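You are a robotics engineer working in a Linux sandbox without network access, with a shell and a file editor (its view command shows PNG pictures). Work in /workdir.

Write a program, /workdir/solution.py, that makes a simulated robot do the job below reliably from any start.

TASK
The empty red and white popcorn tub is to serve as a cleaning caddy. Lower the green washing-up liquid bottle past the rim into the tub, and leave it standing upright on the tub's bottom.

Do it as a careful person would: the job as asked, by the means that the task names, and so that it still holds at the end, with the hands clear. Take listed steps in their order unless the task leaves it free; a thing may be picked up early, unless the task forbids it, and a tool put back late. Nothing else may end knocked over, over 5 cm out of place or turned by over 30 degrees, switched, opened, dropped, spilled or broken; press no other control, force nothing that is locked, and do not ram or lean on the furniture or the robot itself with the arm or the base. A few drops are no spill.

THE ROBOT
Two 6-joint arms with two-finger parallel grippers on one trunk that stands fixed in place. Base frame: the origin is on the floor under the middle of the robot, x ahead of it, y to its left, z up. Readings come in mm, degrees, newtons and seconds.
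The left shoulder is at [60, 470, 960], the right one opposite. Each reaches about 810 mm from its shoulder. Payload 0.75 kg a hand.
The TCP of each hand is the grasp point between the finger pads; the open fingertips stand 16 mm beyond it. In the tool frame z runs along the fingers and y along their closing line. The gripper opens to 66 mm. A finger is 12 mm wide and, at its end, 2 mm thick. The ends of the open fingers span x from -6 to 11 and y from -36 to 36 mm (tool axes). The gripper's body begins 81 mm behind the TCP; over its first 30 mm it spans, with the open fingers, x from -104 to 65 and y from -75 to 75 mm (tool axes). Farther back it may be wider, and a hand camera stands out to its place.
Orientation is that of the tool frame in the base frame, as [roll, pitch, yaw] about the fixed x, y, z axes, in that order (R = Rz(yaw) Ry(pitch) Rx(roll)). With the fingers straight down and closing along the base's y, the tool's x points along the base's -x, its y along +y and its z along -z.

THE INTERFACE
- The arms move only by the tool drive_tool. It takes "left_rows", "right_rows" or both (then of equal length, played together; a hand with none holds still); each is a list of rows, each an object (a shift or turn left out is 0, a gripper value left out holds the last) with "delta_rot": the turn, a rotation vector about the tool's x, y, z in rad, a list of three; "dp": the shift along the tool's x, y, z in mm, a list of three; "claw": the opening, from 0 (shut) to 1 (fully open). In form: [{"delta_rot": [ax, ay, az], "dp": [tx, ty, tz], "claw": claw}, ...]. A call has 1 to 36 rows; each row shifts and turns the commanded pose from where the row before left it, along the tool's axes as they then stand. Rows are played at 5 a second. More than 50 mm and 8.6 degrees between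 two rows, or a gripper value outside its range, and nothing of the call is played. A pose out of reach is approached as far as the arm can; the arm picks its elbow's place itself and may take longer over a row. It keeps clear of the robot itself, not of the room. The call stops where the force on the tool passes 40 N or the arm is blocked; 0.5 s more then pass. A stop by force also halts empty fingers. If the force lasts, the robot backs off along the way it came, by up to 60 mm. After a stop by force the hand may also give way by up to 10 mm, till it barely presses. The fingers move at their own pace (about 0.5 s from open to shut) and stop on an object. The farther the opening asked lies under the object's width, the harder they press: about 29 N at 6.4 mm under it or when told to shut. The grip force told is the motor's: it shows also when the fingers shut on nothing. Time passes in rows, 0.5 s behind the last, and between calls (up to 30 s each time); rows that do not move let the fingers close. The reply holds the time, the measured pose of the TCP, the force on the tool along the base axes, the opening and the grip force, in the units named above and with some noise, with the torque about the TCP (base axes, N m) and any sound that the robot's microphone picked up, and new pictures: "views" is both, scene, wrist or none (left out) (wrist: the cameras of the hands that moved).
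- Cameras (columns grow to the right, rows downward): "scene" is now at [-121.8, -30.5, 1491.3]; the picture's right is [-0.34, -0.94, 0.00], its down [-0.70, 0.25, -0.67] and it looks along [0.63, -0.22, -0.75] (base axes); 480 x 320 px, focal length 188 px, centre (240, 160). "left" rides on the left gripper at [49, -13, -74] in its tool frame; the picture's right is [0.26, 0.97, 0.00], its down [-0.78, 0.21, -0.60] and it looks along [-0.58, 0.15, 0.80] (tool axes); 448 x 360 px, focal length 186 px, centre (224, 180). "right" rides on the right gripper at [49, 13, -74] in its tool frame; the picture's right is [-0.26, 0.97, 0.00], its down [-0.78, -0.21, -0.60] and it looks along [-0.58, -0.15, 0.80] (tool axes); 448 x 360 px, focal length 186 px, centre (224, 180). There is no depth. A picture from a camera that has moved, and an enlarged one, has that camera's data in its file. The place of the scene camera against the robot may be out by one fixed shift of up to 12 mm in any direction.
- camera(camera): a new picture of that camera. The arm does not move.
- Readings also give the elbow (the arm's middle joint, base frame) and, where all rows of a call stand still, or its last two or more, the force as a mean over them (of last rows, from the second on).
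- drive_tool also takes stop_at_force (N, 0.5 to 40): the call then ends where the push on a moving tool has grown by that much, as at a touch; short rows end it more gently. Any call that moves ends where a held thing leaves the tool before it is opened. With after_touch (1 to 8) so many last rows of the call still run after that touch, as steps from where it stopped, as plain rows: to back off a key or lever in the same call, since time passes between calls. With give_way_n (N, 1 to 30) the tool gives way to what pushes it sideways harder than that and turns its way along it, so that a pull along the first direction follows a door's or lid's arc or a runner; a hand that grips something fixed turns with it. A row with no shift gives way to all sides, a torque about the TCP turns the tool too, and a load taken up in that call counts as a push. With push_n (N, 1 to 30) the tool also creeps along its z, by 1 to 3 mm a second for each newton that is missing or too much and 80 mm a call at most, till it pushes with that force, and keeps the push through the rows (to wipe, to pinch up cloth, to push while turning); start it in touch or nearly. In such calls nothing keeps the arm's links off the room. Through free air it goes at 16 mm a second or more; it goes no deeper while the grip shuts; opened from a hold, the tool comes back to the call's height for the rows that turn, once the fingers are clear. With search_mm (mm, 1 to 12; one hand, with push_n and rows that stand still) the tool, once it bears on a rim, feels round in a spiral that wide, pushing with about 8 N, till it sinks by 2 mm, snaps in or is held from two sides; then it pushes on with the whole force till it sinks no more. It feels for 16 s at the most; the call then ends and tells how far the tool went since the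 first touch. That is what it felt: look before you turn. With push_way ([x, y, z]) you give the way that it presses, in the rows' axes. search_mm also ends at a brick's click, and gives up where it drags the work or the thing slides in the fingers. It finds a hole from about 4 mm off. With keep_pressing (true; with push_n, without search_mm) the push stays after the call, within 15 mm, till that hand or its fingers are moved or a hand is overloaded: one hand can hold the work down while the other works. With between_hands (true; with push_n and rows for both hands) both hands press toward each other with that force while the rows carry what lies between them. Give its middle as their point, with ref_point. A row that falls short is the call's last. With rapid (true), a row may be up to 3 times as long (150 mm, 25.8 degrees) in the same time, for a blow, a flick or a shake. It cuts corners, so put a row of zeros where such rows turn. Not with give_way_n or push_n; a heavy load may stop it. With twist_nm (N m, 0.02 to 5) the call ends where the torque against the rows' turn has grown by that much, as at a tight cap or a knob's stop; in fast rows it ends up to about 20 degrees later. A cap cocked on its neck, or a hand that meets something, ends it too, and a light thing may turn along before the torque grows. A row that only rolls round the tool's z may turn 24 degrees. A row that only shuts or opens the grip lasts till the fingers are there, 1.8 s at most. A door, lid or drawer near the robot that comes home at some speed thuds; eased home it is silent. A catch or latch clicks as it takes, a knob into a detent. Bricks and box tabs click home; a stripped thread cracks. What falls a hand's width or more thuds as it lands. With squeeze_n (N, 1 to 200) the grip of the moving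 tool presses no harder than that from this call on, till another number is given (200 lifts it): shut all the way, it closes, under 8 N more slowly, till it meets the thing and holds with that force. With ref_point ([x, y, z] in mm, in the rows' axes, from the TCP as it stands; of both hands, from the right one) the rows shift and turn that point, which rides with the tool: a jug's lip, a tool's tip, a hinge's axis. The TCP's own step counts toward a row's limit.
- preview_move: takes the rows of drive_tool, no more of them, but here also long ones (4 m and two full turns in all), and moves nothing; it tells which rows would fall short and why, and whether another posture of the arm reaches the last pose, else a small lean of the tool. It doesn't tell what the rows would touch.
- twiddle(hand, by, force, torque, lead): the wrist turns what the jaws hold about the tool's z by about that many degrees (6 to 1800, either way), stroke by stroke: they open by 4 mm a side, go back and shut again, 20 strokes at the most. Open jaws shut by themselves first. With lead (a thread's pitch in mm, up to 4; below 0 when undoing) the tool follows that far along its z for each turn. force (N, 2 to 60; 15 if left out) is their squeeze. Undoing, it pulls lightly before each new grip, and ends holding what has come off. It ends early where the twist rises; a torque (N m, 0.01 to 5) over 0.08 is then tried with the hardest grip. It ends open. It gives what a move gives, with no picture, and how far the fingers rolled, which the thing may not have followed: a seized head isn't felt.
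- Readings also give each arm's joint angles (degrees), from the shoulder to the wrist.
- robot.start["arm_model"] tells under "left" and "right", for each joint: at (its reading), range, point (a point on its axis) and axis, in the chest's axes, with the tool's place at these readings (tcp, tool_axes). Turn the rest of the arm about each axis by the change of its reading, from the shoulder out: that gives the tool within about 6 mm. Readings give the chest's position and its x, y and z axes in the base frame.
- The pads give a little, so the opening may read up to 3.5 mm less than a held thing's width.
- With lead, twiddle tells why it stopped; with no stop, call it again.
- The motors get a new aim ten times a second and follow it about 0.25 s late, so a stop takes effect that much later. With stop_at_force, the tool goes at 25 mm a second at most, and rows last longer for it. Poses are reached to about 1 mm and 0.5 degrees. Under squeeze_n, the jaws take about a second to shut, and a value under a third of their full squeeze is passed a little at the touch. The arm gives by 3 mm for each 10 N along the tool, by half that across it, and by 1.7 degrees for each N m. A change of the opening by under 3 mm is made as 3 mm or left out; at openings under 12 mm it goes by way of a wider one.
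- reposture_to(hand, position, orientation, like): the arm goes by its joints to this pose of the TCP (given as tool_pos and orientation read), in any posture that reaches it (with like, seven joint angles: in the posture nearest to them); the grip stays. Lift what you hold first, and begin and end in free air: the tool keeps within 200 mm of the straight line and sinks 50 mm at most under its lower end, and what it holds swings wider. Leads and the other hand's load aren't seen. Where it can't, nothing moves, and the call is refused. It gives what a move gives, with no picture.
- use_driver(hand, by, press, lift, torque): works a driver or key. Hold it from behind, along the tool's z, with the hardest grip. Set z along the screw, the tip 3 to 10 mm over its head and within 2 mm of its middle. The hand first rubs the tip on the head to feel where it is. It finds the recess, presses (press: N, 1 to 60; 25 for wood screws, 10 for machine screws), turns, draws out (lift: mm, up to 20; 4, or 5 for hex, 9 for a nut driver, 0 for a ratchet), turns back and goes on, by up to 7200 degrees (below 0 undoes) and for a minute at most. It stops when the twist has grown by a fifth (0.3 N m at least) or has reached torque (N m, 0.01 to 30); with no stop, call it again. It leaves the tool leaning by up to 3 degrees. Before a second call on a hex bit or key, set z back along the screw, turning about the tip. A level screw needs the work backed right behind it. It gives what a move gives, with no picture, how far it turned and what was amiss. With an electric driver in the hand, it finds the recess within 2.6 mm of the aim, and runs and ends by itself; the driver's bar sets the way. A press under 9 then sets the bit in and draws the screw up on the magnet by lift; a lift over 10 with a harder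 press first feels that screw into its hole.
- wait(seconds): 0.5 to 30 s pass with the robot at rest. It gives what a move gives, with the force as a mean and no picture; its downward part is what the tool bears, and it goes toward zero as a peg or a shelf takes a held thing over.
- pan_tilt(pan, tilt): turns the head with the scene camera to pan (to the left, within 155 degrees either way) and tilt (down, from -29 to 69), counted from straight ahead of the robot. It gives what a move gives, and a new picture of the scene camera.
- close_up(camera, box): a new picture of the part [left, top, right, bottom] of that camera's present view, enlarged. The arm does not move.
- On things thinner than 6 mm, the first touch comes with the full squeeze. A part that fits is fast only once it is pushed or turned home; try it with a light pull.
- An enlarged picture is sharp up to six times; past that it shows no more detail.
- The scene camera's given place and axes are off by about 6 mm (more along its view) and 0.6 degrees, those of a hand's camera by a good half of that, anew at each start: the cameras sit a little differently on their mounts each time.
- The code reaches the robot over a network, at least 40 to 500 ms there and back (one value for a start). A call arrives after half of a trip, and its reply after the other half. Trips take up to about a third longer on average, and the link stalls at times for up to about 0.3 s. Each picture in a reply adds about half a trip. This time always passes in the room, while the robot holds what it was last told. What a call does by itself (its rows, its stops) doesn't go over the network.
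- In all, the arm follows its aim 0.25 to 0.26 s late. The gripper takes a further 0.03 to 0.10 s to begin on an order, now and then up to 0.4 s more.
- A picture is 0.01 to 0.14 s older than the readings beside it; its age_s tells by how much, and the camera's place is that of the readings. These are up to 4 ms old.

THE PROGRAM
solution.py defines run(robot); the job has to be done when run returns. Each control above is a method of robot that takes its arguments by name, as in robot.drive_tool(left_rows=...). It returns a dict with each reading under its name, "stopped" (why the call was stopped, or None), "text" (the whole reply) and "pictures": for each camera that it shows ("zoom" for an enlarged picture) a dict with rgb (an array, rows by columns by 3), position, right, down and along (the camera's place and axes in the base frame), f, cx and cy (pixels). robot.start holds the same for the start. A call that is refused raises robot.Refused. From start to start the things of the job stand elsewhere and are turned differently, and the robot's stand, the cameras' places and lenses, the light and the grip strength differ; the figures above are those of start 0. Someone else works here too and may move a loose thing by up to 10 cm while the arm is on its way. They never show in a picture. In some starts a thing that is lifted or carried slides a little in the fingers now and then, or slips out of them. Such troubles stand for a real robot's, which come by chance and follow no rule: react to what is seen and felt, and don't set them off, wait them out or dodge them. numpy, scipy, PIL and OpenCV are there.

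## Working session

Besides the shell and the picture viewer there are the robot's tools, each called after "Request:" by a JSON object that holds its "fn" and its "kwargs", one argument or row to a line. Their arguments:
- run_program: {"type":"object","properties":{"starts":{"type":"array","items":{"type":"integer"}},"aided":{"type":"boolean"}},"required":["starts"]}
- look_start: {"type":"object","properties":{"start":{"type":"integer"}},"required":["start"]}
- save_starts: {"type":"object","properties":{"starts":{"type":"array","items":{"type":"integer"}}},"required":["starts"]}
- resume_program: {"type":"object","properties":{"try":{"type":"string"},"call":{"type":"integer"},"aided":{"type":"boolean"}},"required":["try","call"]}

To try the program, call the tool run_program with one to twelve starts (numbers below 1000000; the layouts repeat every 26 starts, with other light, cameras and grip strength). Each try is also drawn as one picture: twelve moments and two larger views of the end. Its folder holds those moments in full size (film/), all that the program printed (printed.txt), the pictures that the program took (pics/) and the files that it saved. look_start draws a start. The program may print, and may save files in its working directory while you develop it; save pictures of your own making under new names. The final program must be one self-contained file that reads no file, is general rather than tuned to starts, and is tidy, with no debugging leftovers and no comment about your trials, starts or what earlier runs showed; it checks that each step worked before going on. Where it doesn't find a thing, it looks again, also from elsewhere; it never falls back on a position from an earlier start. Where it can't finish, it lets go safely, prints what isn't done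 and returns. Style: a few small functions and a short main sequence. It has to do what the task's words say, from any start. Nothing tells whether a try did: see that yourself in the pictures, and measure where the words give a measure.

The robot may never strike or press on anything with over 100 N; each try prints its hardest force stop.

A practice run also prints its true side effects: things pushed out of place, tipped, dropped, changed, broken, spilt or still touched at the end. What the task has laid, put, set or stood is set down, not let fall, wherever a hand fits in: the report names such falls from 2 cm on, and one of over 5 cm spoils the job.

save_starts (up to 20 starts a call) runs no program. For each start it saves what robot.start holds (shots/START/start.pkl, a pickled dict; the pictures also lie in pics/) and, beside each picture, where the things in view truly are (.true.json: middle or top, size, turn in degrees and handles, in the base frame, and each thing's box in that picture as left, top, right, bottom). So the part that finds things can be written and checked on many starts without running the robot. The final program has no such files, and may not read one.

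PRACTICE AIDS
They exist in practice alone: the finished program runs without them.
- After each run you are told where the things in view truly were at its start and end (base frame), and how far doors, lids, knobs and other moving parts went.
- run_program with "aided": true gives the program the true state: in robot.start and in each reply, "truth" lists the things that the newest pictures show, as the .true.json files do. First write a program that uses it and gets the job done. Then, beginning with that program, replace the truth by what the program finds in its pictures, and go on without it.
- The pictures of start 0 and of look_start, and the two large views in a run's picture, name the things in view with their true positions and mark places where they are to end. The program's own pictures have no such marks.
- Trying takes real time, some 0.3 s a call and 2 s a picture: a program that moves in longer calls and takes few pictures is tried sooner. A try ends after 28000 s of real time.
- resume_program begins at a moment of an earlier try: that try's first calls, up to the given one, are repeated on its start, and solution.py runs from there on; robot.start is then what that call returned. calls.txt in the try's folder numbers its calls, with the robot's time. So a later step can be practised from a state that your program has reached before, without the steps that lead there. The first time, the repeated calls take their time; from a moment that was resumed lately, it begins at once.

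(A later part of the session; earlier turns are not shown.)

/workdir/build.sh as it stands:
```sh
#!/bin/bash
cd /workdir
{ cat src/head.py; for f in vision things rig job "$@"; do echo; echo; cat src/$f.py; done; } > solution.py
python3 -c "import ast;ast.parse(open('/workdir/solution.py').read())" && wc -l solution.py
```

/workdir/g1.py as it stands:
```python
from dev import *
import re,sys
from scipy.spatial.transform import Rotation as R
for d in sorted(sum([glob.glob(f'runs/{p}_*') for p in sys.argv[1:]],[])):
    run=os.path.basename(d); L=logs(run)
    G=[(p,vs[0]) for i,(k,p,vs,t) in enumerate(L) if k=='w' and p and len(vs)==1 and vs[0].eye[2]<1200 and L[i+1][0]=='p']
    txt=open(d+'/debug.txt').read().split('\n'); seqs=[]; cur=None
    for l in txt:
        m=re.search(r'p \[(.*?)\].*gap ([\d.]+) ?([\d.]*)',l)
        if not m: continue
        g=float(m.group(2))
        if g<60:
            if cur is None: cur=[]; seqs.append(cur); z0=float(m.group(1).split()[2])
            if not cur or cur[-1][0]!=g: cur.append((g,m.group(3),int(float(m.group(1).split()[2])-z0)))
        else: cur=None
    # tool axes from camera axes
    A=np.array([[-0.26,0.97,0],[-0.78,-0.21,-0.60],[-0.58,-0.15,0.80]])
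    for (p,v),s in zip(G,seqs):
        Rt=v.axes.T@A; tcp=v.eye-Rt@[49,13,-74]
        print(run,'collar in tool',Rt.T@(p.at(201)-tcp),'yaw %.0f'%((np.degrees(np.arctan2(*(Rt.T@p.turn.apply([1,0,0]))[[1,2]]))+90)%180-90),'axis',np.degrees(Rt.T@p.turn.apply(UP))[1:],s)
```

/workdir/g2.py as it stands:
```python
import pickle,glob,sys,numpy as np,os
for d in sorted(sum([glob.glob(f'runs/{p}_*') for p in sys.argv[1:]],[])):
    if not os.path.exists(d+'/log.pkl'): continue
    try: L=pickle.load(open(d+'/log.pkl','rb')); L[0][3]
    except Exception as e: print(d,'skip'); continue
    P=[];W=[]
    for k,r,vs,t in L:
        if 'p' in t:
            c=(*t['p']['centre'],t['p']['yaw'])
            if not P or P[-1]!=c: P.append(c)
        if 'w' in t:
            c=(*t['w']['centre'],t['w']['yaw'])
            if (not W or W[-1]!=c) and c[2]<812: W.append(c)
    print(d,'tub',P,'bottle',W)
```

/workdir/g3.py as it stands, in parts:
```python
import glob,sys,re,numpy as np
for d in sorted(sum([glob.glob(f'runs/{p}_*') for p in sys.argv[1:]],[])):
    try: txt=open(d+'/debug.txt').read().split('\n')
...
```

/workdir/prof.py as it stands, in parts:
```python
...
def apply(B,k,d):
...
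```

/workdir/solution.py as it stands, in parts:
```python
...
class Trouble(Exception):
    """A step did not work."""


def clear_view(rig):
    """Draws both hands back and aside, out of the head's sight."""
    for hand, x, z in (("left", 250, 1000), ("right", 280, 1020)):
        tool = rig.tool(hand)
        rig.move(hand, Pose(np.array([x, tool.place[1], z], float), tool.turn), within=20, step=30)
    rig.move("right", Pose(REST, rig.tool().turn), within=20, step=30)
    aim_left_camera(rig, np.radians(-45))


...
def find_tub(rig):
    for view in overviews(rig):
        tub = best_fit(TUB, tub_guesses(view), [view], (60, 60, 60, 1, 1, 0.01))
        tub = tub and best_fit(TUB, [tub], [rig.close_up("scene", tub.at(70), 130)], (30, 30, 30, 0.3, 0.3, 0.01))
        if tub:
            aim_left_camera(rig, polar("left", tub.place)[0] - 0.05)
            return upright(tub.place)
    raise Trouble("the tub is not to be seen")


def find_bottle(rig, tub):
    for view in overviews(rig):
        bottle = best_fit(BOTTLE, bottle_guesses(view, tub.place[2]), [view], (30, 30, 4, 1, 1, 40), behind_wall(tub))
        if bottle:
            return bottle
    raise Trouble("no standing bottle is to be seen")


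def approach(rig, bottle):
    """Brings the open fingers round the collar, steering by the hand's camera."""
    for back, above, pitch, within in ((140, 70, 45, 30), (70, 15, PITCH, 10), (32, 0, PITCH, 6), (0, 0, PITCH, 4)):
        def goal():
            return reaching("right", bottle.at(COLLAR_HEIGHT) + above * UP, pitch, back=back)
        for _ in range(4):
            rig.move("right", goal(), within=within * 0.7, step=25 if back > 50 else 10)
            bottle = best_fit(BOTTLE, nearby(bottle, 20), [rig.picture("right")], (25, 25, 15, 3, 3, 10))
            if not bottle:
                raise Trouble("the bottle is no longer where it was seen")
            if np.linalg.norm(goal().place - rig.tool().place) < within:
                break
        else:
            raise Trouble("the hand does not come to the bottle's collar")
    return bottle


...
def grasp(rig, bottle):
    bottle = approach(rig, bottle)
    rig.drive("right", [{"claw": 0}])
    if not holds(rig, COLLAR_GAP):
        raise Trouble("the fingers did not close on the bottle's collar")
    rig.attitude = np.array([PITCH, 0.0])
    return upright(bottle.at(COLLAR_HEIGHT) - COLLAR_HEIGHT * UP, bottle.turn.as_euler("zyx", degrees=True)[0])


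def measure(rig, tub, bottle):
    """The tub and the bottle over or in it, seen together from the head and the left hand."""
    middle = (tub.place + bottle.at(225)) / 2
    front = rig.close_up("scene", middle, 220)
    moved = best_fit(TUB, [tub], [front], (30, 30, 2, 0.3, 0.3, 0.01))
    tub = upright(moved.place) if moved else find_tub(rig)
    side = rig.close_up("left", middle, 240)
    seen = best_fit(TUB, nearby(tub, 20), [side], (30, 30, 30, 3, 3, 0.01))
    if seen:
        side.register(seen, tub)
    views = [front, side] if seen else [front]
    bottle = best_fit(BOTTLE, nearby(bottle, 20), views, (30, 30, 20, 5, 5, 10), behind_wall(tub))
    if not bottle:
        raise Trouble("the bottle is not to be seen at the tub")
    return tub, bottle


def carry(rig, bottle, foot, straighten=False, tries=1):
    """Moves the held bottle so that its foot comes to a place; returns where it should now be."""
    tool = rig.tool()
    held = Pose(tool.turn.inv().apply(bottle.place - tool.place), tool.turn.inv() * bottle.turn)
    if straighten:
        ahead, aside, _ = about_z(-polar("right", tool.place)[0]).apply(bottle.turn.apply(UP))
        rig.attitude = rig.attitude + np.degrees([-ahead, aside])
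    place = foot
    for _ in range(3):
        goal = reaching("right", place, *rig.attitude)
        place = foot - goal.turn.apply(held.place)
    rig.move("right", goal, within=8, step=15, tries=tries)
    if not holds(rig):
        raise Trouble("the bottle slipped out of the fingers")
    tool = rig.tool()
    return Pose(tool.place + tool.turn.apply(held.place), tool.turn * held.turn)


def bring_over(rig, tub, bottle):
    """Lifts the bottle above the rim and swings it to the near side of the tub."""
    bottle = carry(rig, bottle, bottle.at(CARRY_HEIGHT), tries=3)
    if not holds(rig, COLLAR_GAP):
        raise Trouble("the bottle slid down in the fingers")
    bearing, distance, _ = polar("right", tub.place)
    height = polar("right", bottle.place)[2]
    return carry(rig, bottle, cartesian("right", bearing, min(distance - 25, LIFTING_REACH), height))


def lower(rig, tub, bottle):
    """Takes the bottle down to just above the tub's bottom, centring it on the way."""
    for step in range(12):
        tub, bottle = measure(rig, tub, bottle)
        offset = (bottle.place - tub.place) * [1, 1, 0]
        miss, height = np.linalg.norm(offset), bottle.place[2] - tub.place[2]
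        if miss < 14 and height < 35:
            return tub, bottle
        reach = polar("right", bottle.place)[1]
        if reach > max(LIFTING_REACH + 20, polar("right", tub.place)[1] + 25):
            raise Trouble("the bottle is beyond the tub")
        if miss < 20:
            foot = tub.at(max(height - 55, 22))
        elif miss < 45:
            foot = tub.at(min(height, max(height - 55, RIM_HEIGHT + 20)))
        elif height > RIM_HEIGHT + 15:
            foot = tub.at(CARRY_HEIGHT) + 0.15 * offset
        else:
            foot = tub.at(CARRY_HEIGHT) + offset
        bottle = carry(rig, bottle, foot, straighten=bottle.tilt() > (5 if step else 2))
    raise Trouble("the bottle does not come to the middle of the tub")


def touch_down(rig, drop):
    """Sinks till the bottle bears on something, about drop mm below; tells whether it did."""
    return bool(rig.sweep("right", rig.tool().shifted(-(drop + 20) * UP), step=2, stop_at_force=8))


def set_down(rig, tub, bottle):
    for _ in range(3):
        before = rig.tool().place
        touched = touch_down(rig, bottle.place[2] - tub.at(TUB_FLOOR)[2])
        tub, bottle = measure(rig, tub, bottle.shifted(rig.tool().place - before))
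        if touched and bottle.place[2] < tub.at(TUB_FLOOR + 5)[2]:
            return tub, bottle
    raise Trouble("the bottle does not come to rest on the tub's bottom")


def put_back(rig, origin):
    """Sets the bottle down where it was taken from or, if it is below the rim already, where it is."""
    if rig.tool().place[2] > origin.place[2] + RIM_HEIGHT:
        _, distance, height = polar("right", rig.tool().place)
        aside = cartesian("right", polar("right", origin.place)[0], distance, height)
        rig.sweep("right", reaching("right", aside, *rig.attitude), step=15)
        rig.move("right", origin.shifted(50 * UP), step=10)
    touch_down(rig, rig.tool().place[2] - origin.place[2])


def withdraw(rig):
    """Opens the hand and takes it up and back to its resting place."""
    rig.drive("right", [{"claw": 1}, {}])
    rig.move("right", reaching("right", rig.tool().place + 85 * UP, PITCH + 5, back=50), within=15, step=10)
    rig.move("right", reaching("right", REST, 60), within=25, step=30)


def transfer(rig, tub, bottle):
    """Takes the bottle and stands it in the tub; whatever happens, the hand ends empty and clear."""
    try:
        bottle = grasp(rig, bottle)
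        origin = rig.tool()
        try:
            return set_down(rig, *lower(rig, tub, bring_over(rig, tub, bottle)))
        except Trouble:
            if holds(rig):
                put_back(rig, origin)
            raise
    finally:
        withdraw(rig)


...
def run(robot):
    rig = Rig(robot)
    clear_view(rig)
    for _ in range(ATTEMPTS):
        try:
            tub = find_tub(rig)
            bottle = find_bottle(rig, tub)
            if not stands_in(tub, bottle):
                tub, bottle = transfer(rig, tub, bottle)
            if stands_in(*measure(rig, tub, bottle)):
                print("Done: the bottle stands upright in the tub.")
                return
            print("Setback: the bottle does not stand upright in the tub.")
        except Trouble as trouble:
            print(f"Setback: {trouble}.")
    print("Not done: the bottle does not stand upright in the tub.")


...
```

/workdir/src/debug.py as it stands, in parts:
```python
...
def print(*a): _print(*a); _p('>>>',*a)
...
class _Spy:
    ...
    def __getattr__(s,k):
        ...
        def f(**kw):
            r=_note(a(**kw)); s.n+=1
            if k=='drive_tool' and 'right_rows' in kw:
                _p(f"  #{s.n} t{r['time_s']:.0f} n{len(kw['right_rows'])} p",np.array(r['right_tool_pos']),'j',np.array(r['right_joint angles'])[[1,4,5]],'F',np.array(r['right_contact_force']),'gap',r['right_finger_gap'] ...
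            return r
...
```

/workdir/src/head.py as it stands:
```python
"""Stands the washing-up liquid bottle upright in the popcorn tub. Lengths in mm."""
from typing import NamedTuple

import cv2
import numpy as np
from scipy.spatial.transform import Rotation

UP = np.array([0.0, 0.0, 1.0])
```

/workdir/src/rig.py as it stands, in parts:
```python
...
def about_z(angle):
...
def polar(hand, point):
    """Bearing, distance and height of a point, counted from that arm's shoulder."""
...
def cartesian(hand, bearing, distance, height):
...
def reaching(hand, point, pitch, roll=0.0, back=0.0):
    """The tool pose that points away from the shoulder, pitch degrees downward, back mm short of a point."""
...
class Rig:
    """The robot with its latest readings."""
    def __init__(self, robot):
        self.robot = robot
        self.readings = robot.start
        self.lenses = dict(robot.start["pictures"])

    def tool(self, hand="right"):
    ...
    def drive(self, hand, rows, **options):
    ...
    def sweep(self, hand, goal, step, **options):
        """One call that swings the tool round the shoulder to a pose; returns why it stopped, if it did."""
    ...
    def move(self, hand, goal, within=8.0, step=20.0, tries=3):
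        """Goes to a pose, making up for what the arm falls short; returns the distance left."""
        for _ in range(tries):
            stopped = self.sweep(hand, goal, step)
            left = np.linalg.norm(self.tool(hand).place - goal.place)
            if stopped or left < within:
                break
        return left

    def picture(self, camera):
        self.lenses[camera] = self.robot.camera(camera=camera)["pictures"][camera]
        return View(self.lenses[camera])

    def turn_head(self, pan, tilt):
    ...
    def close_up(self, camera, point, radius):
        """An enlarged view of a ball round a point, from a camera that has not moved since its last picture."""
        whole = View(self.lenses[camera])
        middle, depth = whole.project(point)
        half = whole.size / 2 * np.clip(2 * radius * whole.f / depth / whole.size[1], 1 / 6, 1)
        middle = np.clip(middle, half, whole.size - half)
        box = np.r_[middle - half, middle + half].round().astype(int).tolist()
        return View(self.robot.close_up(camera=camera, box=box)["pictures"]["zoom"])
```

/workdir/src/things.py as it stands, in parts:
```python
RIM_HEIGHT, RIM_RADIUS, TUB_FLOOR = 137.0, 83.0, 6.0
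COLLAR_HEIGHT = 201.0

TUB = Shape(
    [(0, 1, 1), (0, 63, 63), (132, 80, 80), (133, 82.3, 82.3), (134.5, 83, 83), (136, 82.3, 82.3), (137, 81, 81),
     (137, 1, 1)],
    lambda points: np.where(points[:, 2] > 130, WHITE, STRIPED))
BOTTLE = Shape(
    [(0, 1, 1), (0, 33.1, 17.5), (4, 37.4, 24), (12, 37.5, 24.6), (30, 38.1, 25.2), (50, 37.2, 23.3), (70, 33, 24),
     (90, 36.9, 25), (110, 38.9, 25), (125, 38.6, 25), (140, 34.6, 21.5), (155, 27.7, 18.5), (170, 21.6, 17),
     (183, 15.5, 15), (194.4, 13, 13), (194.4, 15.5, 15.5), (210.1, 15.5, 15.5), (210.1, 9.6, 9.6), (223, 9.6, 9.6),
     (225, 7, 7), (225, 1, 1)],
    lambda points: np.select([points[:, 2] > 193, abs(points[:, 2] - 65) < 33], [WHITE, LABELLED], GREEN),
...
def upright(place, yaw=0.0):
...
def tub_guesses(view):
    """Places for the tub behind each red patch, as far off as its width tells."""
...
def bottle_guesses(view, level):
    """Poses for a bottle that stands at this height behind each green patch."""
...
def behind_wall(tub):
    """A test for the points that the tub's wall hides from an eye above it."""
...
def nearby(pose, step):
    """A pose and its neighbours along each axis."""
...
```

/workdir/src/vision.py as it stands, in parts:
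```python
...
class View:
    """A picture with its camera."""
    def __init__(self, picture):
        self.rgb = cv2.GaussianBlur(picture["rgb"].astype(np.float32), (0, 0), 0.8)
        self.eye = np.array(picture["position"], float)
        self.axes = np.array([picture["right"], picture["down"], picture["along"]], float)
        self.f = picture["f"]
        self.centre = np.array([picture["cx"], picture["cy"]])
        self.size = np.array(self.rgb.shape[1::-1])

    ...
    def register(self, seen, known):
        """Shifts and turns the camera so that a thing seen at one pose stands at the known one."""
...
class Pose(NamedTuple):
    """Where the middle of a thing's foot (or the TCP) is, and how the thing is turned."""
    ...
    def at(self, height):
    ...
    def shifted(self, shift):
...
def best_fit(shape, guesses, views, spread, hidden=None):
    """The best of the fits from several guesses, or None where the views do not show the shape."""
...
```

View /workdir/pics/m.png

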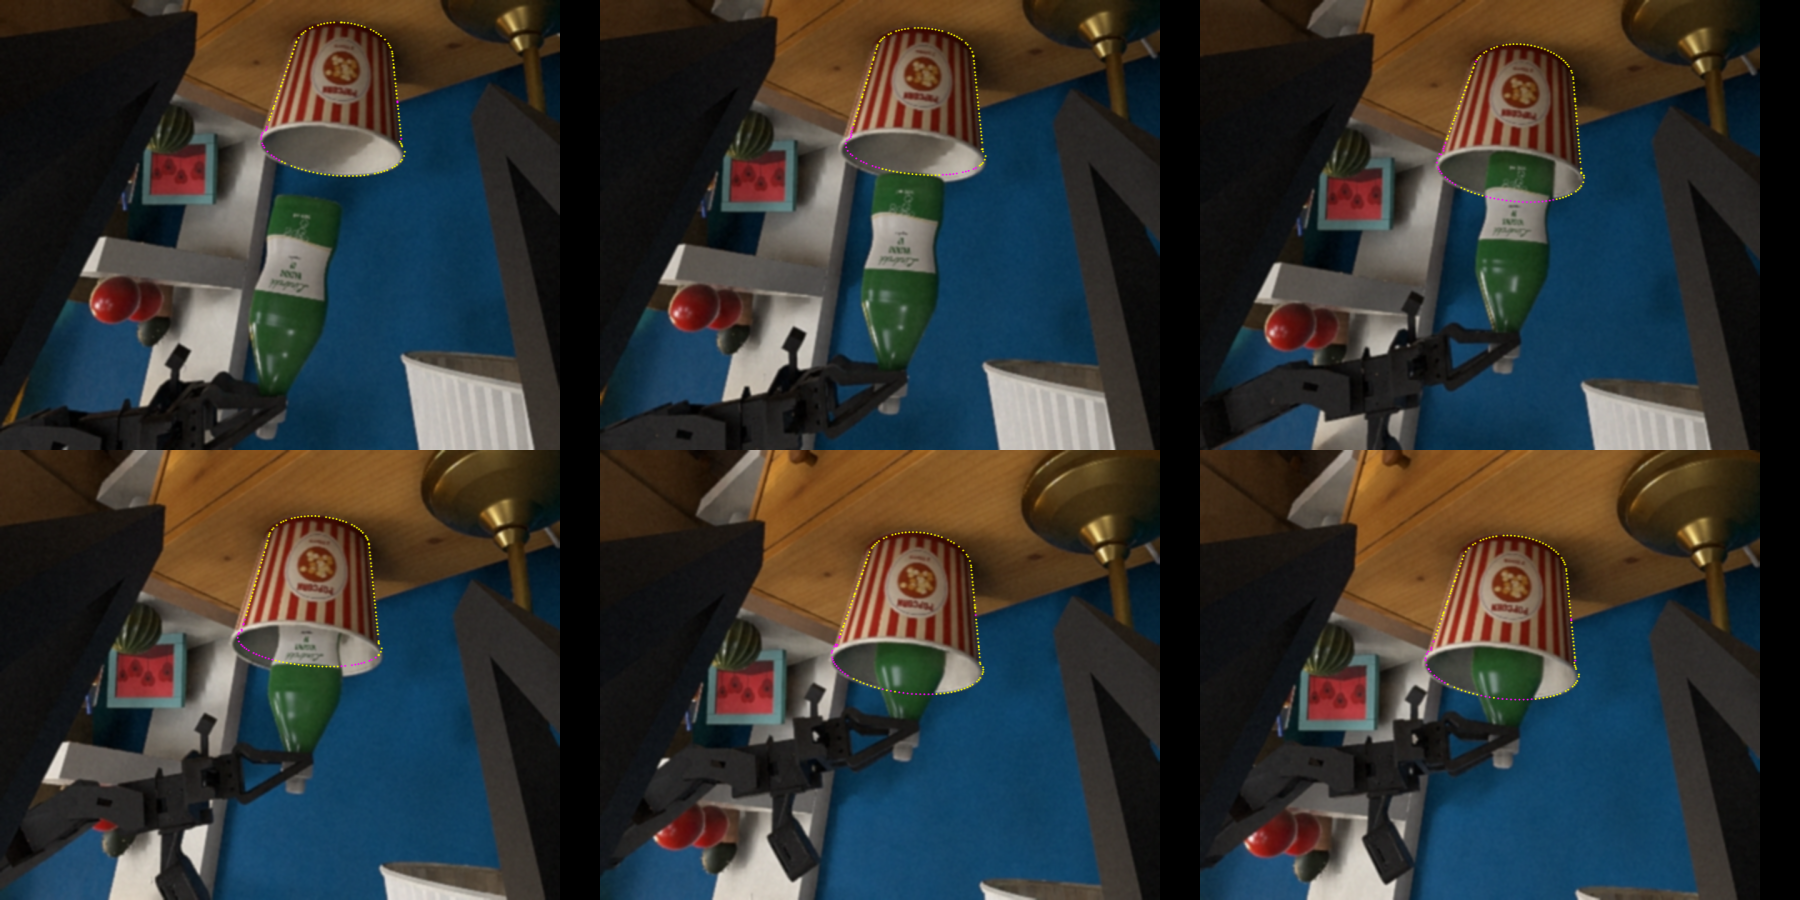

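```bash
cd /workdir && cp -r src src_016 && python3 - <<'E'
import re
p='src/rig.py'; s=open(p).read()
s=s.replace('''        self.lenses = dict(robot.start["pictures"])
''','''        self.lenses = dict(robot.start["pictures"])  # each camera's latest whole picture
        self.landmarks = {}  # for a camera that holds still: where it saw a thing, and where that thing is
        self.attitude = np.zeros(2)  # the pitch and roll at which the right hand carries its load
''')
s=s.replace('''        self.lenses[camera] = self.robot.camera(camera=camera)["pictures"][camera]
''','''        self.lenses[camera] = self.robot.camera(camera=camera)["pictures"][camera]
        self.landmarks.pop(camera, None)
''')
s=s.replace('''        return View(self.robot.close_up(camera=camera, box=box)["pictures"]["zoom"])
''','''        view = View(self.robot.close_up(camera=camera, box=box)["pictures"]["zoom"])
        if camera in self.landmarks:
            view.register(*self.landmarks[camera])
        return view
''')
s=s.replace('''        """Goes to a pose, making up for what the arm falls short; returns the distance left."""
        for _ in range(tries):
            stopped = self.sweep(hand, goal, step)
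            left = np.linalg.norm(self.tool(hand).place - goal.place)
            if stopped or left < within:
                break
        return left
''','''        """Goes to a pose, making up for what the arm falls short."""
        for _ in range(tries):
            if self.sweep(hand, goal, step) or np.linalg.norm(self.tool(hand).place - goal.place) < within:
                return
''')
open(p,'w').write(s)
p='src/things.py'; s=open(p).read()
s=s.replace('COLLAR_HEIGHT = 201.0','COLLAR_HEIGHT = 196.0  # the lower part of the white collar under the nozzle')
open(p,'w').write(s)
E
cat > src/job.py <<'E'
GAZES = ((-10, 45), (-30, 45), (10, 45), (-10, 30), (-10, 60))  # the head's pan and tilt
LOOKOUTS = ((300, 0, 62), (270, 90, 70))  # the left hand's distance, height and pitch from its shoulder
REST = np.array([280.0, -340.0, 1020.0])  # where the right hand is clear of everything
PITCH = 12.0  # of the fingers on the collar: this keeps the hand above the rim
CARRY_HEIGHT = RIM_HEIGHT + 35
LIFTING_REACH = 625.0  # farther out, the shoulder can hold and lower the bottle but hardly raise it
COLLAR_GAP, NOZZLE_GAP = 21.0, 8.0  # the least openings with these parts between the fingers
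ATTEMPTS = 6


class Trouble(Exception):
    """A step did not work."""


def look_from_left(rig, bearing, lookout):
    distance, height, pitch = lookout
    rig.move("left", reaching("left", cartesian("left", bearing, distance, height), pitch), within=10, step=30)
    return rig.picture("left")


def clear_view(rig):
    """Draws both hands back and aside, out of the head's sight."""
    for hand, x, z in (("left", 250, 1000), ("right", REST[0], REST[2])):
        tool = rig.tool(hand)
        rig.move(hand, Pose(np.array([x, tool.place[1], z], float), tool.turn), within=20, step=30)
    rig.move("right", Pose(REST, rig.tool().turn), within=20, step=30)
    look_from_left(rig, np.radians(-45), LOOKOUTS[0])


def overviews(rig):
    """Views from the head in one direction after another, then from the left hand."""
    for pan, tilt in GAZES:
        rig.turn_head(pan, tilt)
        head = View(rig.lenses["scene"])
        yield rig.close_up("scene", head.eye + 1000 * head.axes[2], 330)
    for lookout in LOOKOUTS:
        yield look_from_left(rig, np.radians(-50), lookout)


def find_tub(rig):
    for view in overviews(rig):
        tub = best_fit(TUB, tub_guesses(view), [view], (60, 60, 60, 1, 1, 0.01))
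        if tub:
            return upright(tub.place)
    raise Trouble("the tub is not to be seen")


def find_bottle(rig, tub):
    for view in overviews(rig):
        bottle = best_fit(BOTTLE, bottle_guesses(view, tub.place[2]), [view], (30, 30, 4, 1, 1, 40), behind_wall(tub))
        if bottle:
            return bottle
    raise Trouble("no standing bottle is to be seen")


def watch_tub(rig, tub):
    """Points the head and the left hand's camera at the tub, and makes the two agree on its place."""
    x, y, z = tub.at(RIM_HEIGHT) - rig.lenses["scene"]["position"]
    rig.turn_head(*np.degrees([np.arctan2(y, x), np.arctan2(-z, np.hypot(x, y))]).tolist())
    for lookout in LOOKOUTS:
        look_from_left(rig, polar("left", tub.place)[0] - 0.05, lookout)
        front, side = rig.close_up("scene", tub.at(70), 130), rig.close_up("left", tub.at(120), 220)
        known = best_fit(TUB, nearby(tub, 20), [front], (30, 30, 30, 0.3, 0.3, 0.01))
        seen = best_fit(TUB, nearby(tub, 20), [side], (30, 30, 30, 3, 3, 0.01))
        if known and seen:
            rig.landmarks["left"] = seen, upright(known.place)
            return upright(known.place)
    raise Trouble("the tub is not to be seen from two sides")


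def measure(rig, tub, bottle):
    """The tub and the bottle over or in it, seen together from the head and the left hand."""
    for doubt in (20, 45, 30):
        middle = (tub.place + bottle.at(225)) / 2
        front = rig.close_up("scene", middle, 200 + doubt)
        now = best_fit(TUB, [tub], [front], (30, 30, 2, 0.3, 0.3, 0.01))
        if not now:
            tub = watch_tub(rig, find_tub(rig))
            continue
        tub = upright(now.place)
        views = [front, rig.close_up("left", middle, 220 + doubt)]
        found = best_fit(BOTTLE, nearby(bottle, doubt), views, (30, 30, 20, 5, 5, 10), behind_wall(tub))
        if found:
            return tub, found
    raise Trouble("the bottle is not to be seen at the tub")


def approach(rig, bottle):
    """Brings the open fingers round the collar, steering by the hand's camera."""
    for back, above, pitch, within in ((140, 75, 45, 30), (70, 20, PITCH, 10), (32, 0, PITCH, 6), (0, 0, PITCH, 4)):
        goal = reaching("right", bottle.at(COLLAR_HEIGHT) + above * UP, pitch, back=back)
        for _ in range(4):
            rig.move("right", goal, within=within * 0.7, step=25 if back > 50 else 10)
            bottle = best_fit(BOTTLE, nearby(bottle, 20), [rig.picture("right")], (25, 25, 15, 3, 3, 10))
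            if not bottle:
                raise Trouble("the bottle is no longer where it was seen")
            goal = reaching("right", bottle.at(COLLAR_HEIGHT) + above * UP, pitch, back=back)
            if np.linalg.norm(goal.place - rig.tool().place) < within:
                break
        else:
            raise Trouble("the hand does not come to the bottle's collar")
    return bottle


def holds(rig, width=NOZZLE_GAP):
    return width < rig.readings["right_finger_gap"] < 38


def grasp(rig, bottle):
    """Shuts the fingers on the collar; returns the bottle's pose as the arm's readings have it."""
    bottle = approach(rig, bottle)
    rig.drive("right", [{"claw": 0}])
    if not holds(rig, COLLAR_GAP):
        raise Trouble("the fingers did not close on the bottle's collar")
    rig.attitude = np.array([PITCH, 0.0])
    return upright(bottle.at(COLLAR_HEIGHT) - COLLAR_HEIGHT * UP, bottle.turn.as_euler("zyx", degrees=True)[0])


def carry(rig, bottle, foot, straighten=False, tries=1):
    """Moves the held bottle so that its foot comes to a place; returns where it should now be."""
    tool = rig.tool()
    held = Pose(tool.turn.inv().apply(bottle.place - tool.place), tool.turn.inv() * bottle.turn)
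    if straighten:
        ahead, aside, _ = about_z(-polar("right", tool.place)[0]).apply(bottle.turn.apply(UP))
        rig.attitude = rig.attitude + np.degrees([-ahead, aside])
    place = foot
    for _ in range(3):  # the tool's turn and its place depend on each other
        goal = reaching("right", place, *rig.attitude)
        place = foot - goal.turn.apply(held.place)
    rig.move("right", goal, within=8, step=15, tries=tries)
    if not holds(rig):
        raise Trouble("the bottle slipped out of the fingers")
    tool = rig.tool()
    return Pose(tool.place + tool.turn.apply(held.place), tool.turn * held.turn)


def bring_over(rig, tub, bottle):
    """Lifts the bottle above the rim and swings it to the near side of the tub."""
    bearing, distance, level = polar("right", bottle.place)
    bottle = carry(rig, bottle, cartesian("right", bearing, min(distance, LIFTING_REACH), level + CARRY_HEIGHT), tries=3)
    if not holds(rig, COLLAR_GAP):
        raise Trouble("the bottle slid down in the fingers")
    height = polar("right", bottle.place)[2]
    if height < level + RIM_HEIGHT + 20:
        raise Trouble("the arm does not lift the bottle above the rim")
    bearing, distance, _ = polar("right", tub.place)
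    return carry(rig, bottle, cartesian("right", bearing, min(distance - 25, LIFTING_REACH), height))


def lower(rig, tub, bottle):
    """Takes the bottle down to just above the tub's bottom, centring it on the way."""
    for step in range(12):
        tub, bottle = measure(rig, tub, bottle)
        offset = (bottle.place - tub.place) * [1, 1, 0]
        miss, height = np.linalg.norm(offset), bottle.place[2] - tub.place[2]
        if miss < 14 and height < 35:
            return tub, bottle
        if polar("right", bottle.place)[1] > max(LIFTING_REACH + 20, polar("right", tub.place)[1] + 25):
            raise Trouble("the bottle is beyond the tub")
        if miss < 20:
            foot = tub.at(max(height - 55, 22))
        elif miss < 45:
            foot = tub.at(min(height, max(height - 55, RIM_HEIGHT + 20)))
        elif height > RIM_HEIGHT + 15:
            foot = tub.at(CARRY_HEIGHT) + 0.15 * offset
        else:
            foot = tub.at(CARRY_HEIGHT) + offset
        bottle = carry(rig, bottle, foot, straighten=bottle.tilt() > (5 if step else 2))
    raise Trouble("the bottle does not come to the middle of the tub")


def touch_down(rig, drop):
    """Sinks till the bottle bears on something, about drop mm below; tells whether it did."""
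    return bool(rig.sweep("right", rig.tool().shifted(-(drop + 20) * UP), step=2, stop_at_force=8))


def set_down(rig, tub, bottle):
    """Sinks till the bottle is both felt and seen to stand on the tub's bottom."""
    for _ in range(3):
        before = rig.tool().place
        touched = touch_down(rig, bottle.place[2] - tub.at(TUB_FLOOR)[2])
        tub, bottle = measure(rig, tub, bottle.shifted(rig.tool().place - before))
        if touched and bottle.place[2] < tub.at(TUB_FLOOR + 5)[2]:
            return tub, bottle
    raise Trouble("the bottle does not come to rest on the tub's bottom")


def put_back(rig, origin):
    """Sets the bottle down where it was taken from or, if it is below the rim already, where it is."""
    if rig.tool().place[2] > origin.place[2] + RIM_HEIGHT:
        _, distance, height = polar("right", rig.tool().place)
        aside = cartesian("right", polar("right", origin.place)[0], distance, height)
        rig.sweep("right", reaching("right", aside, *rig.attitude), step=15)
        rig.move("right", origin.shifted(50 * UP), step=10)
    touch_down(rig, rig.tool().place[2] - origin.place[2])


def withdraw(rig):
    """Opens the hand and takes it up and back to its resting place."""
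    rig.drive("right", [{"claw": 1}, {}])
    rig.move("right", reaching("right", rig.tool().place + 85 * UP, PITCH + 5, back=50), within=15, step=10)
    rig.move("right", reaching("right", REST, 60), within=25, step=30)


def transfer(rig, tub, bottle):
    """Takes the bottle and stands it in the tub; whatever happens, the hand ends empty and clear."""
    try:
        bottle = grasp(rig, bottle)
        origin = rig.tool()
        try:
            return set_down(rig, *lower(rig, tub, bring_over(rig, tub, bottle)))
        except Exception:
            if holds(rig):
                put_back(rig, origin)
            raise
    finally:
        withdraw(rig)


def stands_in(tub, bottle):
    offset = bottle.place - tub.at(TUB_FLOOR)
    return np.linalg.norm(offset[:2]) < 35 and abs(offset[2]) < 8 and bottle.tilt() < 6


def attempt(rig):
    tub = find_tub(rig)
    bottle = find_bottle(rig, tub)
    tub = watch_tub(rig, tub)
    if not stands_in(tub, bottle):
        tub, bottle = transfer(rig, tub, bottle)
    if not stands_in(*measure(rig, tub, bottle)):
        raise Trouble("the bottle does not stand upright on the tub's bottom")


def run(robot):
    rig = Rig(robot)
    clear_view(rig)
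    for _ in range(ATTEMPTS):
        try:
            attempt(rig)
        except (Trouble, robot.Refused) as trouble:
            print(f"Setback: {trouble}.")
        else:
            print("Done: the bottle stands upright in the tub.")
            return
    print("Not done: the bottle has not been stood upright in the tub.")
E
./build.sh debug
```

```text
631 solution.py
```

Request:
{"fn": "run_program", "kwargs": {
  "starts": [36,52,53,62,64,58],
  "aided": true
}}

```text
start 36: the program ran to its end; ended at 54 s after 53 calls; force stops 0; side effects: none; picture: runs/017_start36/film.png
truly, at the start (base frame, mm): washing-up liquid middle [552.0, -190.0, 809.0], turned -26.0 degrees; maraca middle [534.0, -514.0, 999.0], turned -81.0 degrees; lamp pull chain middle [568.0, 185.0, 954.0], slid to -0.0 (shut 0.0, open 20.0); table lamp shade middle [572.0, 219.0, 1117.0], turned to -0.0 degrees (shut 0.0, open 360.0); ceramic cactus ornament middle [535.0, -471.0, 710.0], turned -90.0 degrees; popcorn tub middle [520.0, 6.0, 765.0], turned 172.0 degrees; maraca middle [612.0, -617.0, 999.0], turned -88.0 degrees; table lamp middle [572.0, 203.0, 935.0], turned -90.0 degrees; tall glass middle [512.0, -610.0, 750.0], turned -90.0 degrees; picture frame middle [647.0, -605.0, 740.0], turned -114.0 degrees; potted cactus middle [682.0, -642.0, 1034.0], turned -90.0 degrees; colouring book middle [582.0, -507.0, 1288.0], turned -90.0 degrees; colouring book cover middle [582.0, -507.0, 1293.0], turned to -0.0 degrees (shut 0.0, open 175.0)
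truly, at the end (base frame, mm): washing-up liquid middle [511.0, 14.0, 815.0], turned -9.0 degrees; maraca middle [534.0, -514.0, 999.0], turned -81.0 degrees; lamp pull chain middle [568.0, 185.0, 954.0], slid to -0.0 (shut 0.0, open 20.0); table lamp shade middle [572.0, 219.0, 1117.0], turned to -0.0 degrees (shut 0.0, open 360.0); table lamp middle [572.0, 203.0, 935.0], turned -90.0 degrees; maraca middle [612.0, -617.0, 999.0], turned -88.0 degrees; popcorn tub middle [520.0, 6.0, 765.0], turned 172.0 degrees; colouring book middle [582.0, -507.0, 1288.0], turned -90.0 degrees; colouring book cover middle [582.0, -507.0, 1293.0], turned to -0.0 degrees (shut 0.0, open 175.0); ceramic cactus ornament middle [535.0, -471.0, 710.0], turned -90.0 degrees
truly, parts that move: lamp pull chain slides from 0 (shut) to 20 (open) mm: -0 at the start, -0 to -0 on the way, -0 at the end; table lamp shade turns from 0 (shut) to 360 (open) degrees: -0 at the start, -0 to -0 on the way, -0 at the end; colouring book cover turns from 0 (shut) to 175 (open) degrees: -0 at the start, -0 to -0 on the way, -0 at the end; top chest drawer slides from 0 (shut) to 190 (open) mm: 0 at the start, 0 to 0 on the way, 0 at the end
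Done: the bottle stands upright in the tub.

start 52: the program ran to its end; ended at 54 s after 51 calls; force stops 0; side effects: none; picture: runs/017_start52/film.png
truly, at the start (base frame, mm): washing-up liquid middle [446.0, -256.0, 809.0], turned -139.0 degrees; maraca middle [484.0, -564.0, 999.0], turned -81.0 degrees; lamp pull chain middle [518.0, 135.0, 954.0], slid to -0.0 (shut 0.0, open 20.0); table lamp shade middle [522.0, 170.0, 1117.0], turned to -0.0 degrees (shut 0.0, open 360.0); ceramic cactus ornament middle [485.0, -521.0, 710.0], turned -90.0 degrees; maraca middle [562.0, -667.0, 999.0], turned -88.0 degrees; table lamp middle [522.0, 153.0, 935.0], turned -90.0 degrees; popcorn tub middle [505.0, -72.0, 765.0], turned -175.0 degrees; drinking straw middle [471.0, -661.0, 763.0], turned -90.0 degrees; tall glass middle [462.0, -660.0, 750.0], turned -90.0 degrees; picture frame middle [598.0, -654.0, 740.0], turned -114.0 degrees
truly, at the end (base frame, mm): washing-up liquid middle [499.0, -66.0, 816.0], turned -126.0 degrees; maraca middle [484.0, -564.0, 999.0], turned -81.0 degrees; lamp pull chain middle [518.0, 135.0, 954.0], slid to -0.0 (shut 0.0, open 20.0); table lamp shade middle [522.0, 170.0, 1117.0], turned to -0.0 degrees (shut 0.0, open 360.0); table lamp middle [522.0, 153.0, 935.0], turned -90.0 degrees; maraca middle [562.0, -667.0, 999.0], turned -88.0 degrees; ceramic cactus ornament middle [485.0, -521.0, 710.0], turned -90.0 degrees; colouring book middle [532.0, -557.0, 1288.0], turned -90.0 degrees; colouring book cover middle [532.0, -557.0, 1293.0], turned to -0.0 degrees (shut 0.0, open 175.0); popcorn tub middle [505.0, -72.0, 765.0], turned -175.0 degrees
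truly, parts that move: lamp pull chain slides from 0 (shut) to 20 (open) mm: -0 at the start, -0 to -0 on the way, -0 at the end; table lamp shade turns from 0 (shut) to 360 (open) degrees: -0 at the start, -0 to -0 on the way, -0 at the end; colouring book cover turns from 0 (shut) to 175 (open) degrees: -0 at the start, -0 to -0 on the way, -0 at the end; top chest drawer slides from 0 (shut) to 190 (open) mm: 0 at the start, 0 to 0 on the way, 0 at the end
Done: the bottle stands upright in the tub.

start 53: the program ran to its end; ended at 71 s after 45 calls; force stops 0; side effects: none; picture: runs/017_start53/film.png
truly, at the start (base frame, mm): washing-up liquid middle [506.0, -257.0, 809.0], turned -83.0 degrees; maraca middle [534.0, -564.0, 999.0], turned -81.0 degrees; lamp pull chain middle [568.0, 135.0, 954.0], slid to -0.0 (shut 0.0, open 20.0); table lamp shade middle [572.0, 170.0, 1117.0], turned to -0.0 degrees (shut 0.0, open 360.0); maraca middle [612.0, -667.0, 999.0], turned -88.0 degrees; popcorn tub middle [519.0, -71.0, 765.0], turned 72.0 degrees; table lamp middle [572.0, 153.0, 935.0], turned -90.0 degrees; colouring book middle [582.0, -557.0, 1288.0], turned -90.0 degrees; colouring book cover middle [582.0, -557.0, 1293.0], turned to -0.0 degrees (shut 0.0, open 175.0); ceramic cactus ornament middle [535.0, -521.0, 710.0], turned -90.0 degrees; potted cactus middle [682.0, -692.0, 1034.0], turned -90.0 degrees; tall glass middle [512.0, -660.0, 750.0], turned -90.0 degrees; picture frame middle [648.0, -654.0, 740.0], turned -114.0 degrees
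truly, at the end (base frame, mm): washing-up liquid middle [519.0, -69.0, 815.0], turned -69.0 degrees; maraca middle [534.0, -564.0, 999.0], turned -81.0 degrees; table lamp shade middle [572.0, 170.0, 1117.0], turned to -0.0 degrees (shut 0.0, open 360.0); table lamp middle [572.0, 153.0, 935.0], turned -90.0 degrees; maraca middle [612.0, -667.0, 999.0], turned -88.0 degrees; ceramic cactus ornament middle [535.0, -521.0, 710.0], turned -90.0 degrees
truly, parts that move: lamp pull chain slides from 0 (shut) to 20 (open) mm: -0 at the start, -0 to -0 on the way, -0 at the end; table lamp shade turns from 0 (shut) to 360 (open) degrees: -0 at the start, -0 to -0 on the way, -0 at the end; colouring book cover turns from 0 (shut) to 175 (open) degrees: -0 at the start, -0 to -0 on the way, -0 at the end; top chest drawer slides from 0 (shut) to 190 (open) mm: 0 at the start, 0 to 0 on the way, 0 at the end
Done: the bottle stands upright in the tub.

start 62: the program ran to its end; ended at 99 s after 87 calls; force stops 0; side effects: none; picture: runs/017_start62/film.png
truly, at the start (base frame, mm): washing-up liquid middle [552.0, -190.0, 809.0], turned -26.0 degrees; lamp pull chain middle [568.0, 185.0, 954.0], slid to -0.0 (shut 0.0, open 20.0); table lamp shade middle [572.0, 219.0, 1117.0], turned to -0.0 degrees (shut 0.0, open 360.0); popcorn tub middle [520.0, 6.0, 765.0], turned 172.0 degrees; maraca middle [534.0, -514.0, 999.0], turned -81.0 degrees; table lamp middle [572.0, 203.0, 935.0], turned -90.0 degrees; ceramic cactus ornament middle [535.0, -471.0, 710.0], turned -90.0 degrees; maraca middle [612.0, -617.0, 999.0], turned -88.0 degrees
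truly, at the end (base frame, mm): washing-up liquid middle [519.0, 20.0, 815.0], turned -11.0 degrees; maraca middle [534.0, -514.0, 999.0], turned -81.0 degrees; lamp pull chain middle [568.0, 185.0, 954.0], slid to -0.0 (shut 0.0, open 20.0); table lamp shade middle [572.0, 219.0, 1117.0], turned to -0.0 degrees (shut 0.0, open 360.0); table lamp middle [572.0, 203.0, 935.0], turned -90.0 degrees; maraca middle [612.0, -617.0, 999.0], turned -88.0 degrees; popcorn tub middle [520.0, 6.0, 765.0], turned 172.0 degrees; colouring book middle [582.0, -507.0, 1288.0], turned -90.0 degrees; colouring book cover middle [582.0, -507.0, 1293.0], turned to -0.0 degrees (shut 0.0, open 175.0); ceramic cactus ornament middle [535.0, -471.0, 710.0], turned -90.0 degrees
truly, parts that move: lamp pull chain slides from 0 (shut) to 20 (open) mm: -0 at the start, -0 to -0 on the way, -0 at the end; table lamp shade turns from 0 (shut) to 360 (open) degrees: -0 at the start, -0 to -0 on the way, -0 at the end; colouring book cover turns from 0 (shut) to 175 (open) degrees: -0 at the start, -0 to -0 on the way, -0 at the end; top chest drawer slides from 0 (shut) to 190 (open) mm: 0 at the start, 0 to 0 on the way, 0 at the end
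Setback: the bottle slipped out of the fingers.
Done: the bottle stands upright in the tub.

start 64: the program ran to its end; ended at 63 s after 55 calls; force stops 0; side effects: none; picture: runs/017_start64/film.png
truly, at the start (base frame, mm): washing-up liquid middle [578.0, -175.0, 810.0], turned -106.0 degrees; maraca middle [534.0, -464.0, 999.0], turned -81.0 degrees; lamp pull chain middle [568.0, 235.0, 954.0], slid to -0.0 (shut 0.0, open 20.0); table lamp shade middle [572.0, 269.0, 1117.0], turned to -0.0 degrees (shut 0.0, open 360.0); popcorn tub middle [540.0, 10.0, 765.0], turned 4.0 degrees; table lamp middle [572.0, 253.0, 935.0], turned -90.0 degrees; maraca middle [612.0, -567.0, 999.0], turned -88.0 degrees; colouring book middle [582.0, -457.0, 1288.0], turned -90.0 degrees; colouring book cover middle [582.0, -457.0, 1293.0], turned to -0.0 degrees (shut 0.0, open 175.0); ceramic cactus ornament middle [535.0, -421.0, 710.0], turned -90.0 degrees
truly, at the end (base frame, mm): washing-up liquid middle [538.0, 9.0, 816.0], turned -91.0 degrees; maraca middle [534.0, -464.0, 999.0], turned -81.0 degrees; table lamp shade middle [572.0, 269.0, 1117.0], turned to -0.0 degrees (shut 0.0, open 360.0); table lamp middle [572.0, 253.0, 935.0], turned -90.0 degrees; maraca middle [612.0, -567.0, 999.0], turned -88.0 degrees; colouring book middle [582.0, -457.0, 1288.0], turned -90.0 degrees; colouring book cover middle [582.0, -457.0, 1293.0], turned to -0.0 degrees (shut 0.0, open 175.0); popcorn tub middle [540.0, 10.0, 765.0], turned 4.0 degrees; ceramic cactus ornament middle [535.0, -421.0, 710.0], turned -90.0 degrees; drinking straw middle [521.0, -561.0, 763.0], turned -90.0 degrees; tall glass middle [512.0, -560.0, 750.0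], turned -90.0 degrees
truly, parts that move: lamp pull chain slides from 0 (shut) to 20 (open) mm: -0 at the start, -0 to -0 on the way, -0 at the end; table lamp shade turns from 0 (shut) to 360 (open) degrees: -0 at the start, -0 to -0 on the way, -0 at the end; colouring book cover turns from 0 (shut) to 175 (open) degrees: -0 at the start, -0 to -0 on the way, -0 at the end; top chest drawer slides from 0 (shut) to 190 (open) mm: 0 at the start, 0 to 0 on the way, 0 at the end; picture book cover turns from 0 (shut) to 175 (open) degrees: -0 at the start, -0 to -0 on the way, -0 at the end
Done: the bottle stands upright in the tub.

start 58: the program ran to its end; ended at 69 s after 48 calls; force stops 0; side effects: none; picture: runs/017_start58/film.png
truly, at the start (base frame, mm): washing-up liquid middle [551.0, -204.0, 809.0], turned 177.0 degrees; lamp pull chain middle [618.0, 185.0, 954.0], slid to -0.0 (shut 0.0, open 20.0); popcorn tub middle [563.0, 2.0, 765.0], turned -88.0 degrees; table lamp shade middle [622.0, 219.0, 1117.0], turned to -0.0 degrees (shut 0.0, open 360.0); table lamp middle [622.0, 203.0, 935.0], turned -90.0 degrees; drinking straw middle [571.0, -611.0, 763.0], turned -90.0 degrees; tall glass middle [562.0, -610.0, 750.0], turned -90.0 degrees; maraca middle [584.0, -514.0, 999.0], turned -81.0 degrees; maraca middle [662.0, -617.0, 999.0], turned -88.0 degrees
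truly, at the end (base frame, mm): washing-up liquid middle [568.0, 1.0, 815.0], turned -168.0 degrees; maraca middle [584.0, -514.0, 999.0], turned -81.0 degrees; lamp pull chain middle [618.0, 185.0, 954.0], slid to -0.0 (shut 0.0, open 20.0); table lamp shade middle [622.0, 219.0, 1117.0], turned to -0.0 degrees (shut 0.0, open 360.0); table lamp middle [622.0, 203.0, 935.0], turned -90.0 degrees; popcorn tub middle [563.0, 2.0, 765.0], turned -88.0 degrees; maraca middle [662.0, -617.0, 999.0], turned -88.0 degrees
truly, parts that move: lamp pull chain slides from 0 (shut) to 20 (open) mm: -0 at the start, -0 to -0 on the way, -0 at the end; table lamp shade turns from 0 (shut) to 360 (open) degrees: -0 at the start, -0 to -0 on the way, -0 at the end; colouring book cover turns from 0 (shut) to 175 (open) degrees: -0 at the start, -0 to -0 on the way, -0 at the end; top chest drawer slides from 0 (shut) to 190 (open) mm: 0 at the start, 0 to 0 on the way, 0 at the end
Done: the bottle stands upright in the tub.
```

```bash
cd /workdir && python3 g3.py 017; python3 g2.py 017; python3 g1.py 017 | cut -c1-250; cat > g5.py <<'E'
import glob,sys,re,numpy as np
for d in sorted(sum([glob.glob(f'runs/{p}_*') for p in sys.argv[1:]],[])):
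    t=open(d+'/debug.txt').read()
    E=np.array([[float(x) for x in m.split()] for m in re.findall(r'relerr \[(.*?)\]',t)])
    F=[m.split() for m in re.findall(r'MEAS foot \[(.*?)\]',t)]
    print(d[5:],'relerr max',np.abs(E).max(0) if len(E) else None,'feet',' '.join('(%.0f,%.0f,%.0f)'%tuple(map(float,f)) for f in F))
E
python3 g5.py 017
```

```text
017_start36 tries 1 dz 1.1 gap 27.3 27.3 n 9 {'p1': 0.68, 'w1': 0.77, 'w2': 0.65}
017_start52 tries 1 dz -1.4 gap 26.4 26.4 n 9 {'p1': 0.68, 'w1': 0.79, 'w2': 0.68}
017_start53 tries 1 dz 0.2 gap 29.6 29.6 n 8 {'p1': 0.64, 'w1': 0.86, 'w2': 0.81}
017_start58 tries 1 dz 4.2 gap 28.8 27.2 n 9 {'p1': 0.69, 'w1': 0.66, 'w2': 0.68}
017_start62 tries 2 dz 5.3 gap 29.3 26.6 n 9 {'p1': 0.68, 'w1': 0.74, 'w2': 0.69}
017_start64 tries 1 dz 0.8 gap 27.0 27.0 n 10 {'p1': 0.5, 'w1': 0.84, 'w2': 0.76}
runs/017_start36 tub [(520.0, 6.0, 765.0, 172.0)] bottle [(552.0, -190.0, 809.0, -26.0)]
runs/017_start52 tub [(505.0, -72.0, 765.0, -175.0)] bottle [(446.0, -256.0, 809.0, -139.0)]
runs/017_start53 tub [(519.0, -71.0, 765.0, 72.0)] bottle [(506.0, -257.0, 809.0, -83.0)]
runs/017_start58 tub [(563.0, 2.0, 765.0, -88.0)] bottle [(551.0, -204.0, 809.0, 177.0)]
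runs/017_start62 tub [(520.0, 6.0, 765.0, 172.0)] bottle [(552.0, -190.0, 809.0, -26.0), (556.0, -194.0, 809.0, -27.0)]
runs/017_start64 tub [(540.0, 10.0, 765.0, 4.0)] bottle [(578.0, -175.0, 810.0, -106.0)]
017_start36 collar in tool [-6.5 -0.2 -2.3] yaw -55 axis [ -0.7 -10.6] [(27.3, '32.7', 0)]
017_start52 collar in tool [-5.8 -3.3 -1. ] yaw 15 axis [  3.  -13.8] [(26.4, '32.9', 0)]
017_start53 collar in tool [-2.9 -1.  -0.2] yaw 76 axis [ -1.8 -13.6] [(29.6, '33.2', 0)]
017_start58 collar in tool [-5.  -1.9 -0.3] yaw -34 axis [ -0.1 -14.7] [(28.8, '32.5', 0), (27.2, '32.6', 200)]
017_start62 collar in tool [-5.8 -0.4 -0.8] yaw -55 axis [-0.  -9.8] [(29.3, '27.6', 0), (0.0, '21.4', 74)]
017_start62 collar in tool [-5.6 -0.4 -2.1] yaw -56 axis [-0.  -9.9] [(29.3, '27.4', 0), (26.6, '26.2', 18)]
017_start64 collar in tool [-5.7  0.7 -2.2] yaw 41 axis [-3.8 -9.1] [(27.0, '32.4', 0)]
017_start36 relerr max [6.4 4.2 0.5] feet (-30,-20,195) (3,-1,159) (2,3,109) (4,-2,55) (6,-2,21) (5,-2,7) (-9,12,5)
017_start52 relerr max [6.4 4.9 3.2] feet (1,-15,189) (-1,-3,133) (12,-1,86) (6,-4,30) (4,-6,15) (6,-5,4) (-3,2,3)
017_start53 relerr max [3.2 1.5 3.2] feet (-11,-6,195) (3,1,139) (6,4,90) (-2,3,35) (-3,3,7) (-5,5,8)
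017_start58 relerr max [2.9 3.  1.6] feet (-31,-36,197) (-9,-3,174) (4,5,126) (-0,2,71) (1,-0,24) (12,-7,7) (8,-3,5)
017_start62 relerr max [11.1  7.5  1.5] feet (-26,-14,195) (2,0,158) (6,2,110) (2,-4,55) (12,1,12) (22,-1,5) (-6,23,6)
017_start64 relerr max [4.3 3.  2.9] feet (-40,-31,198) (-1,-12,168) (-3,6,120) (-2,5,65) (5,-3,23) (6,-9,12) (4,-8,6) (2,-2,4)
```

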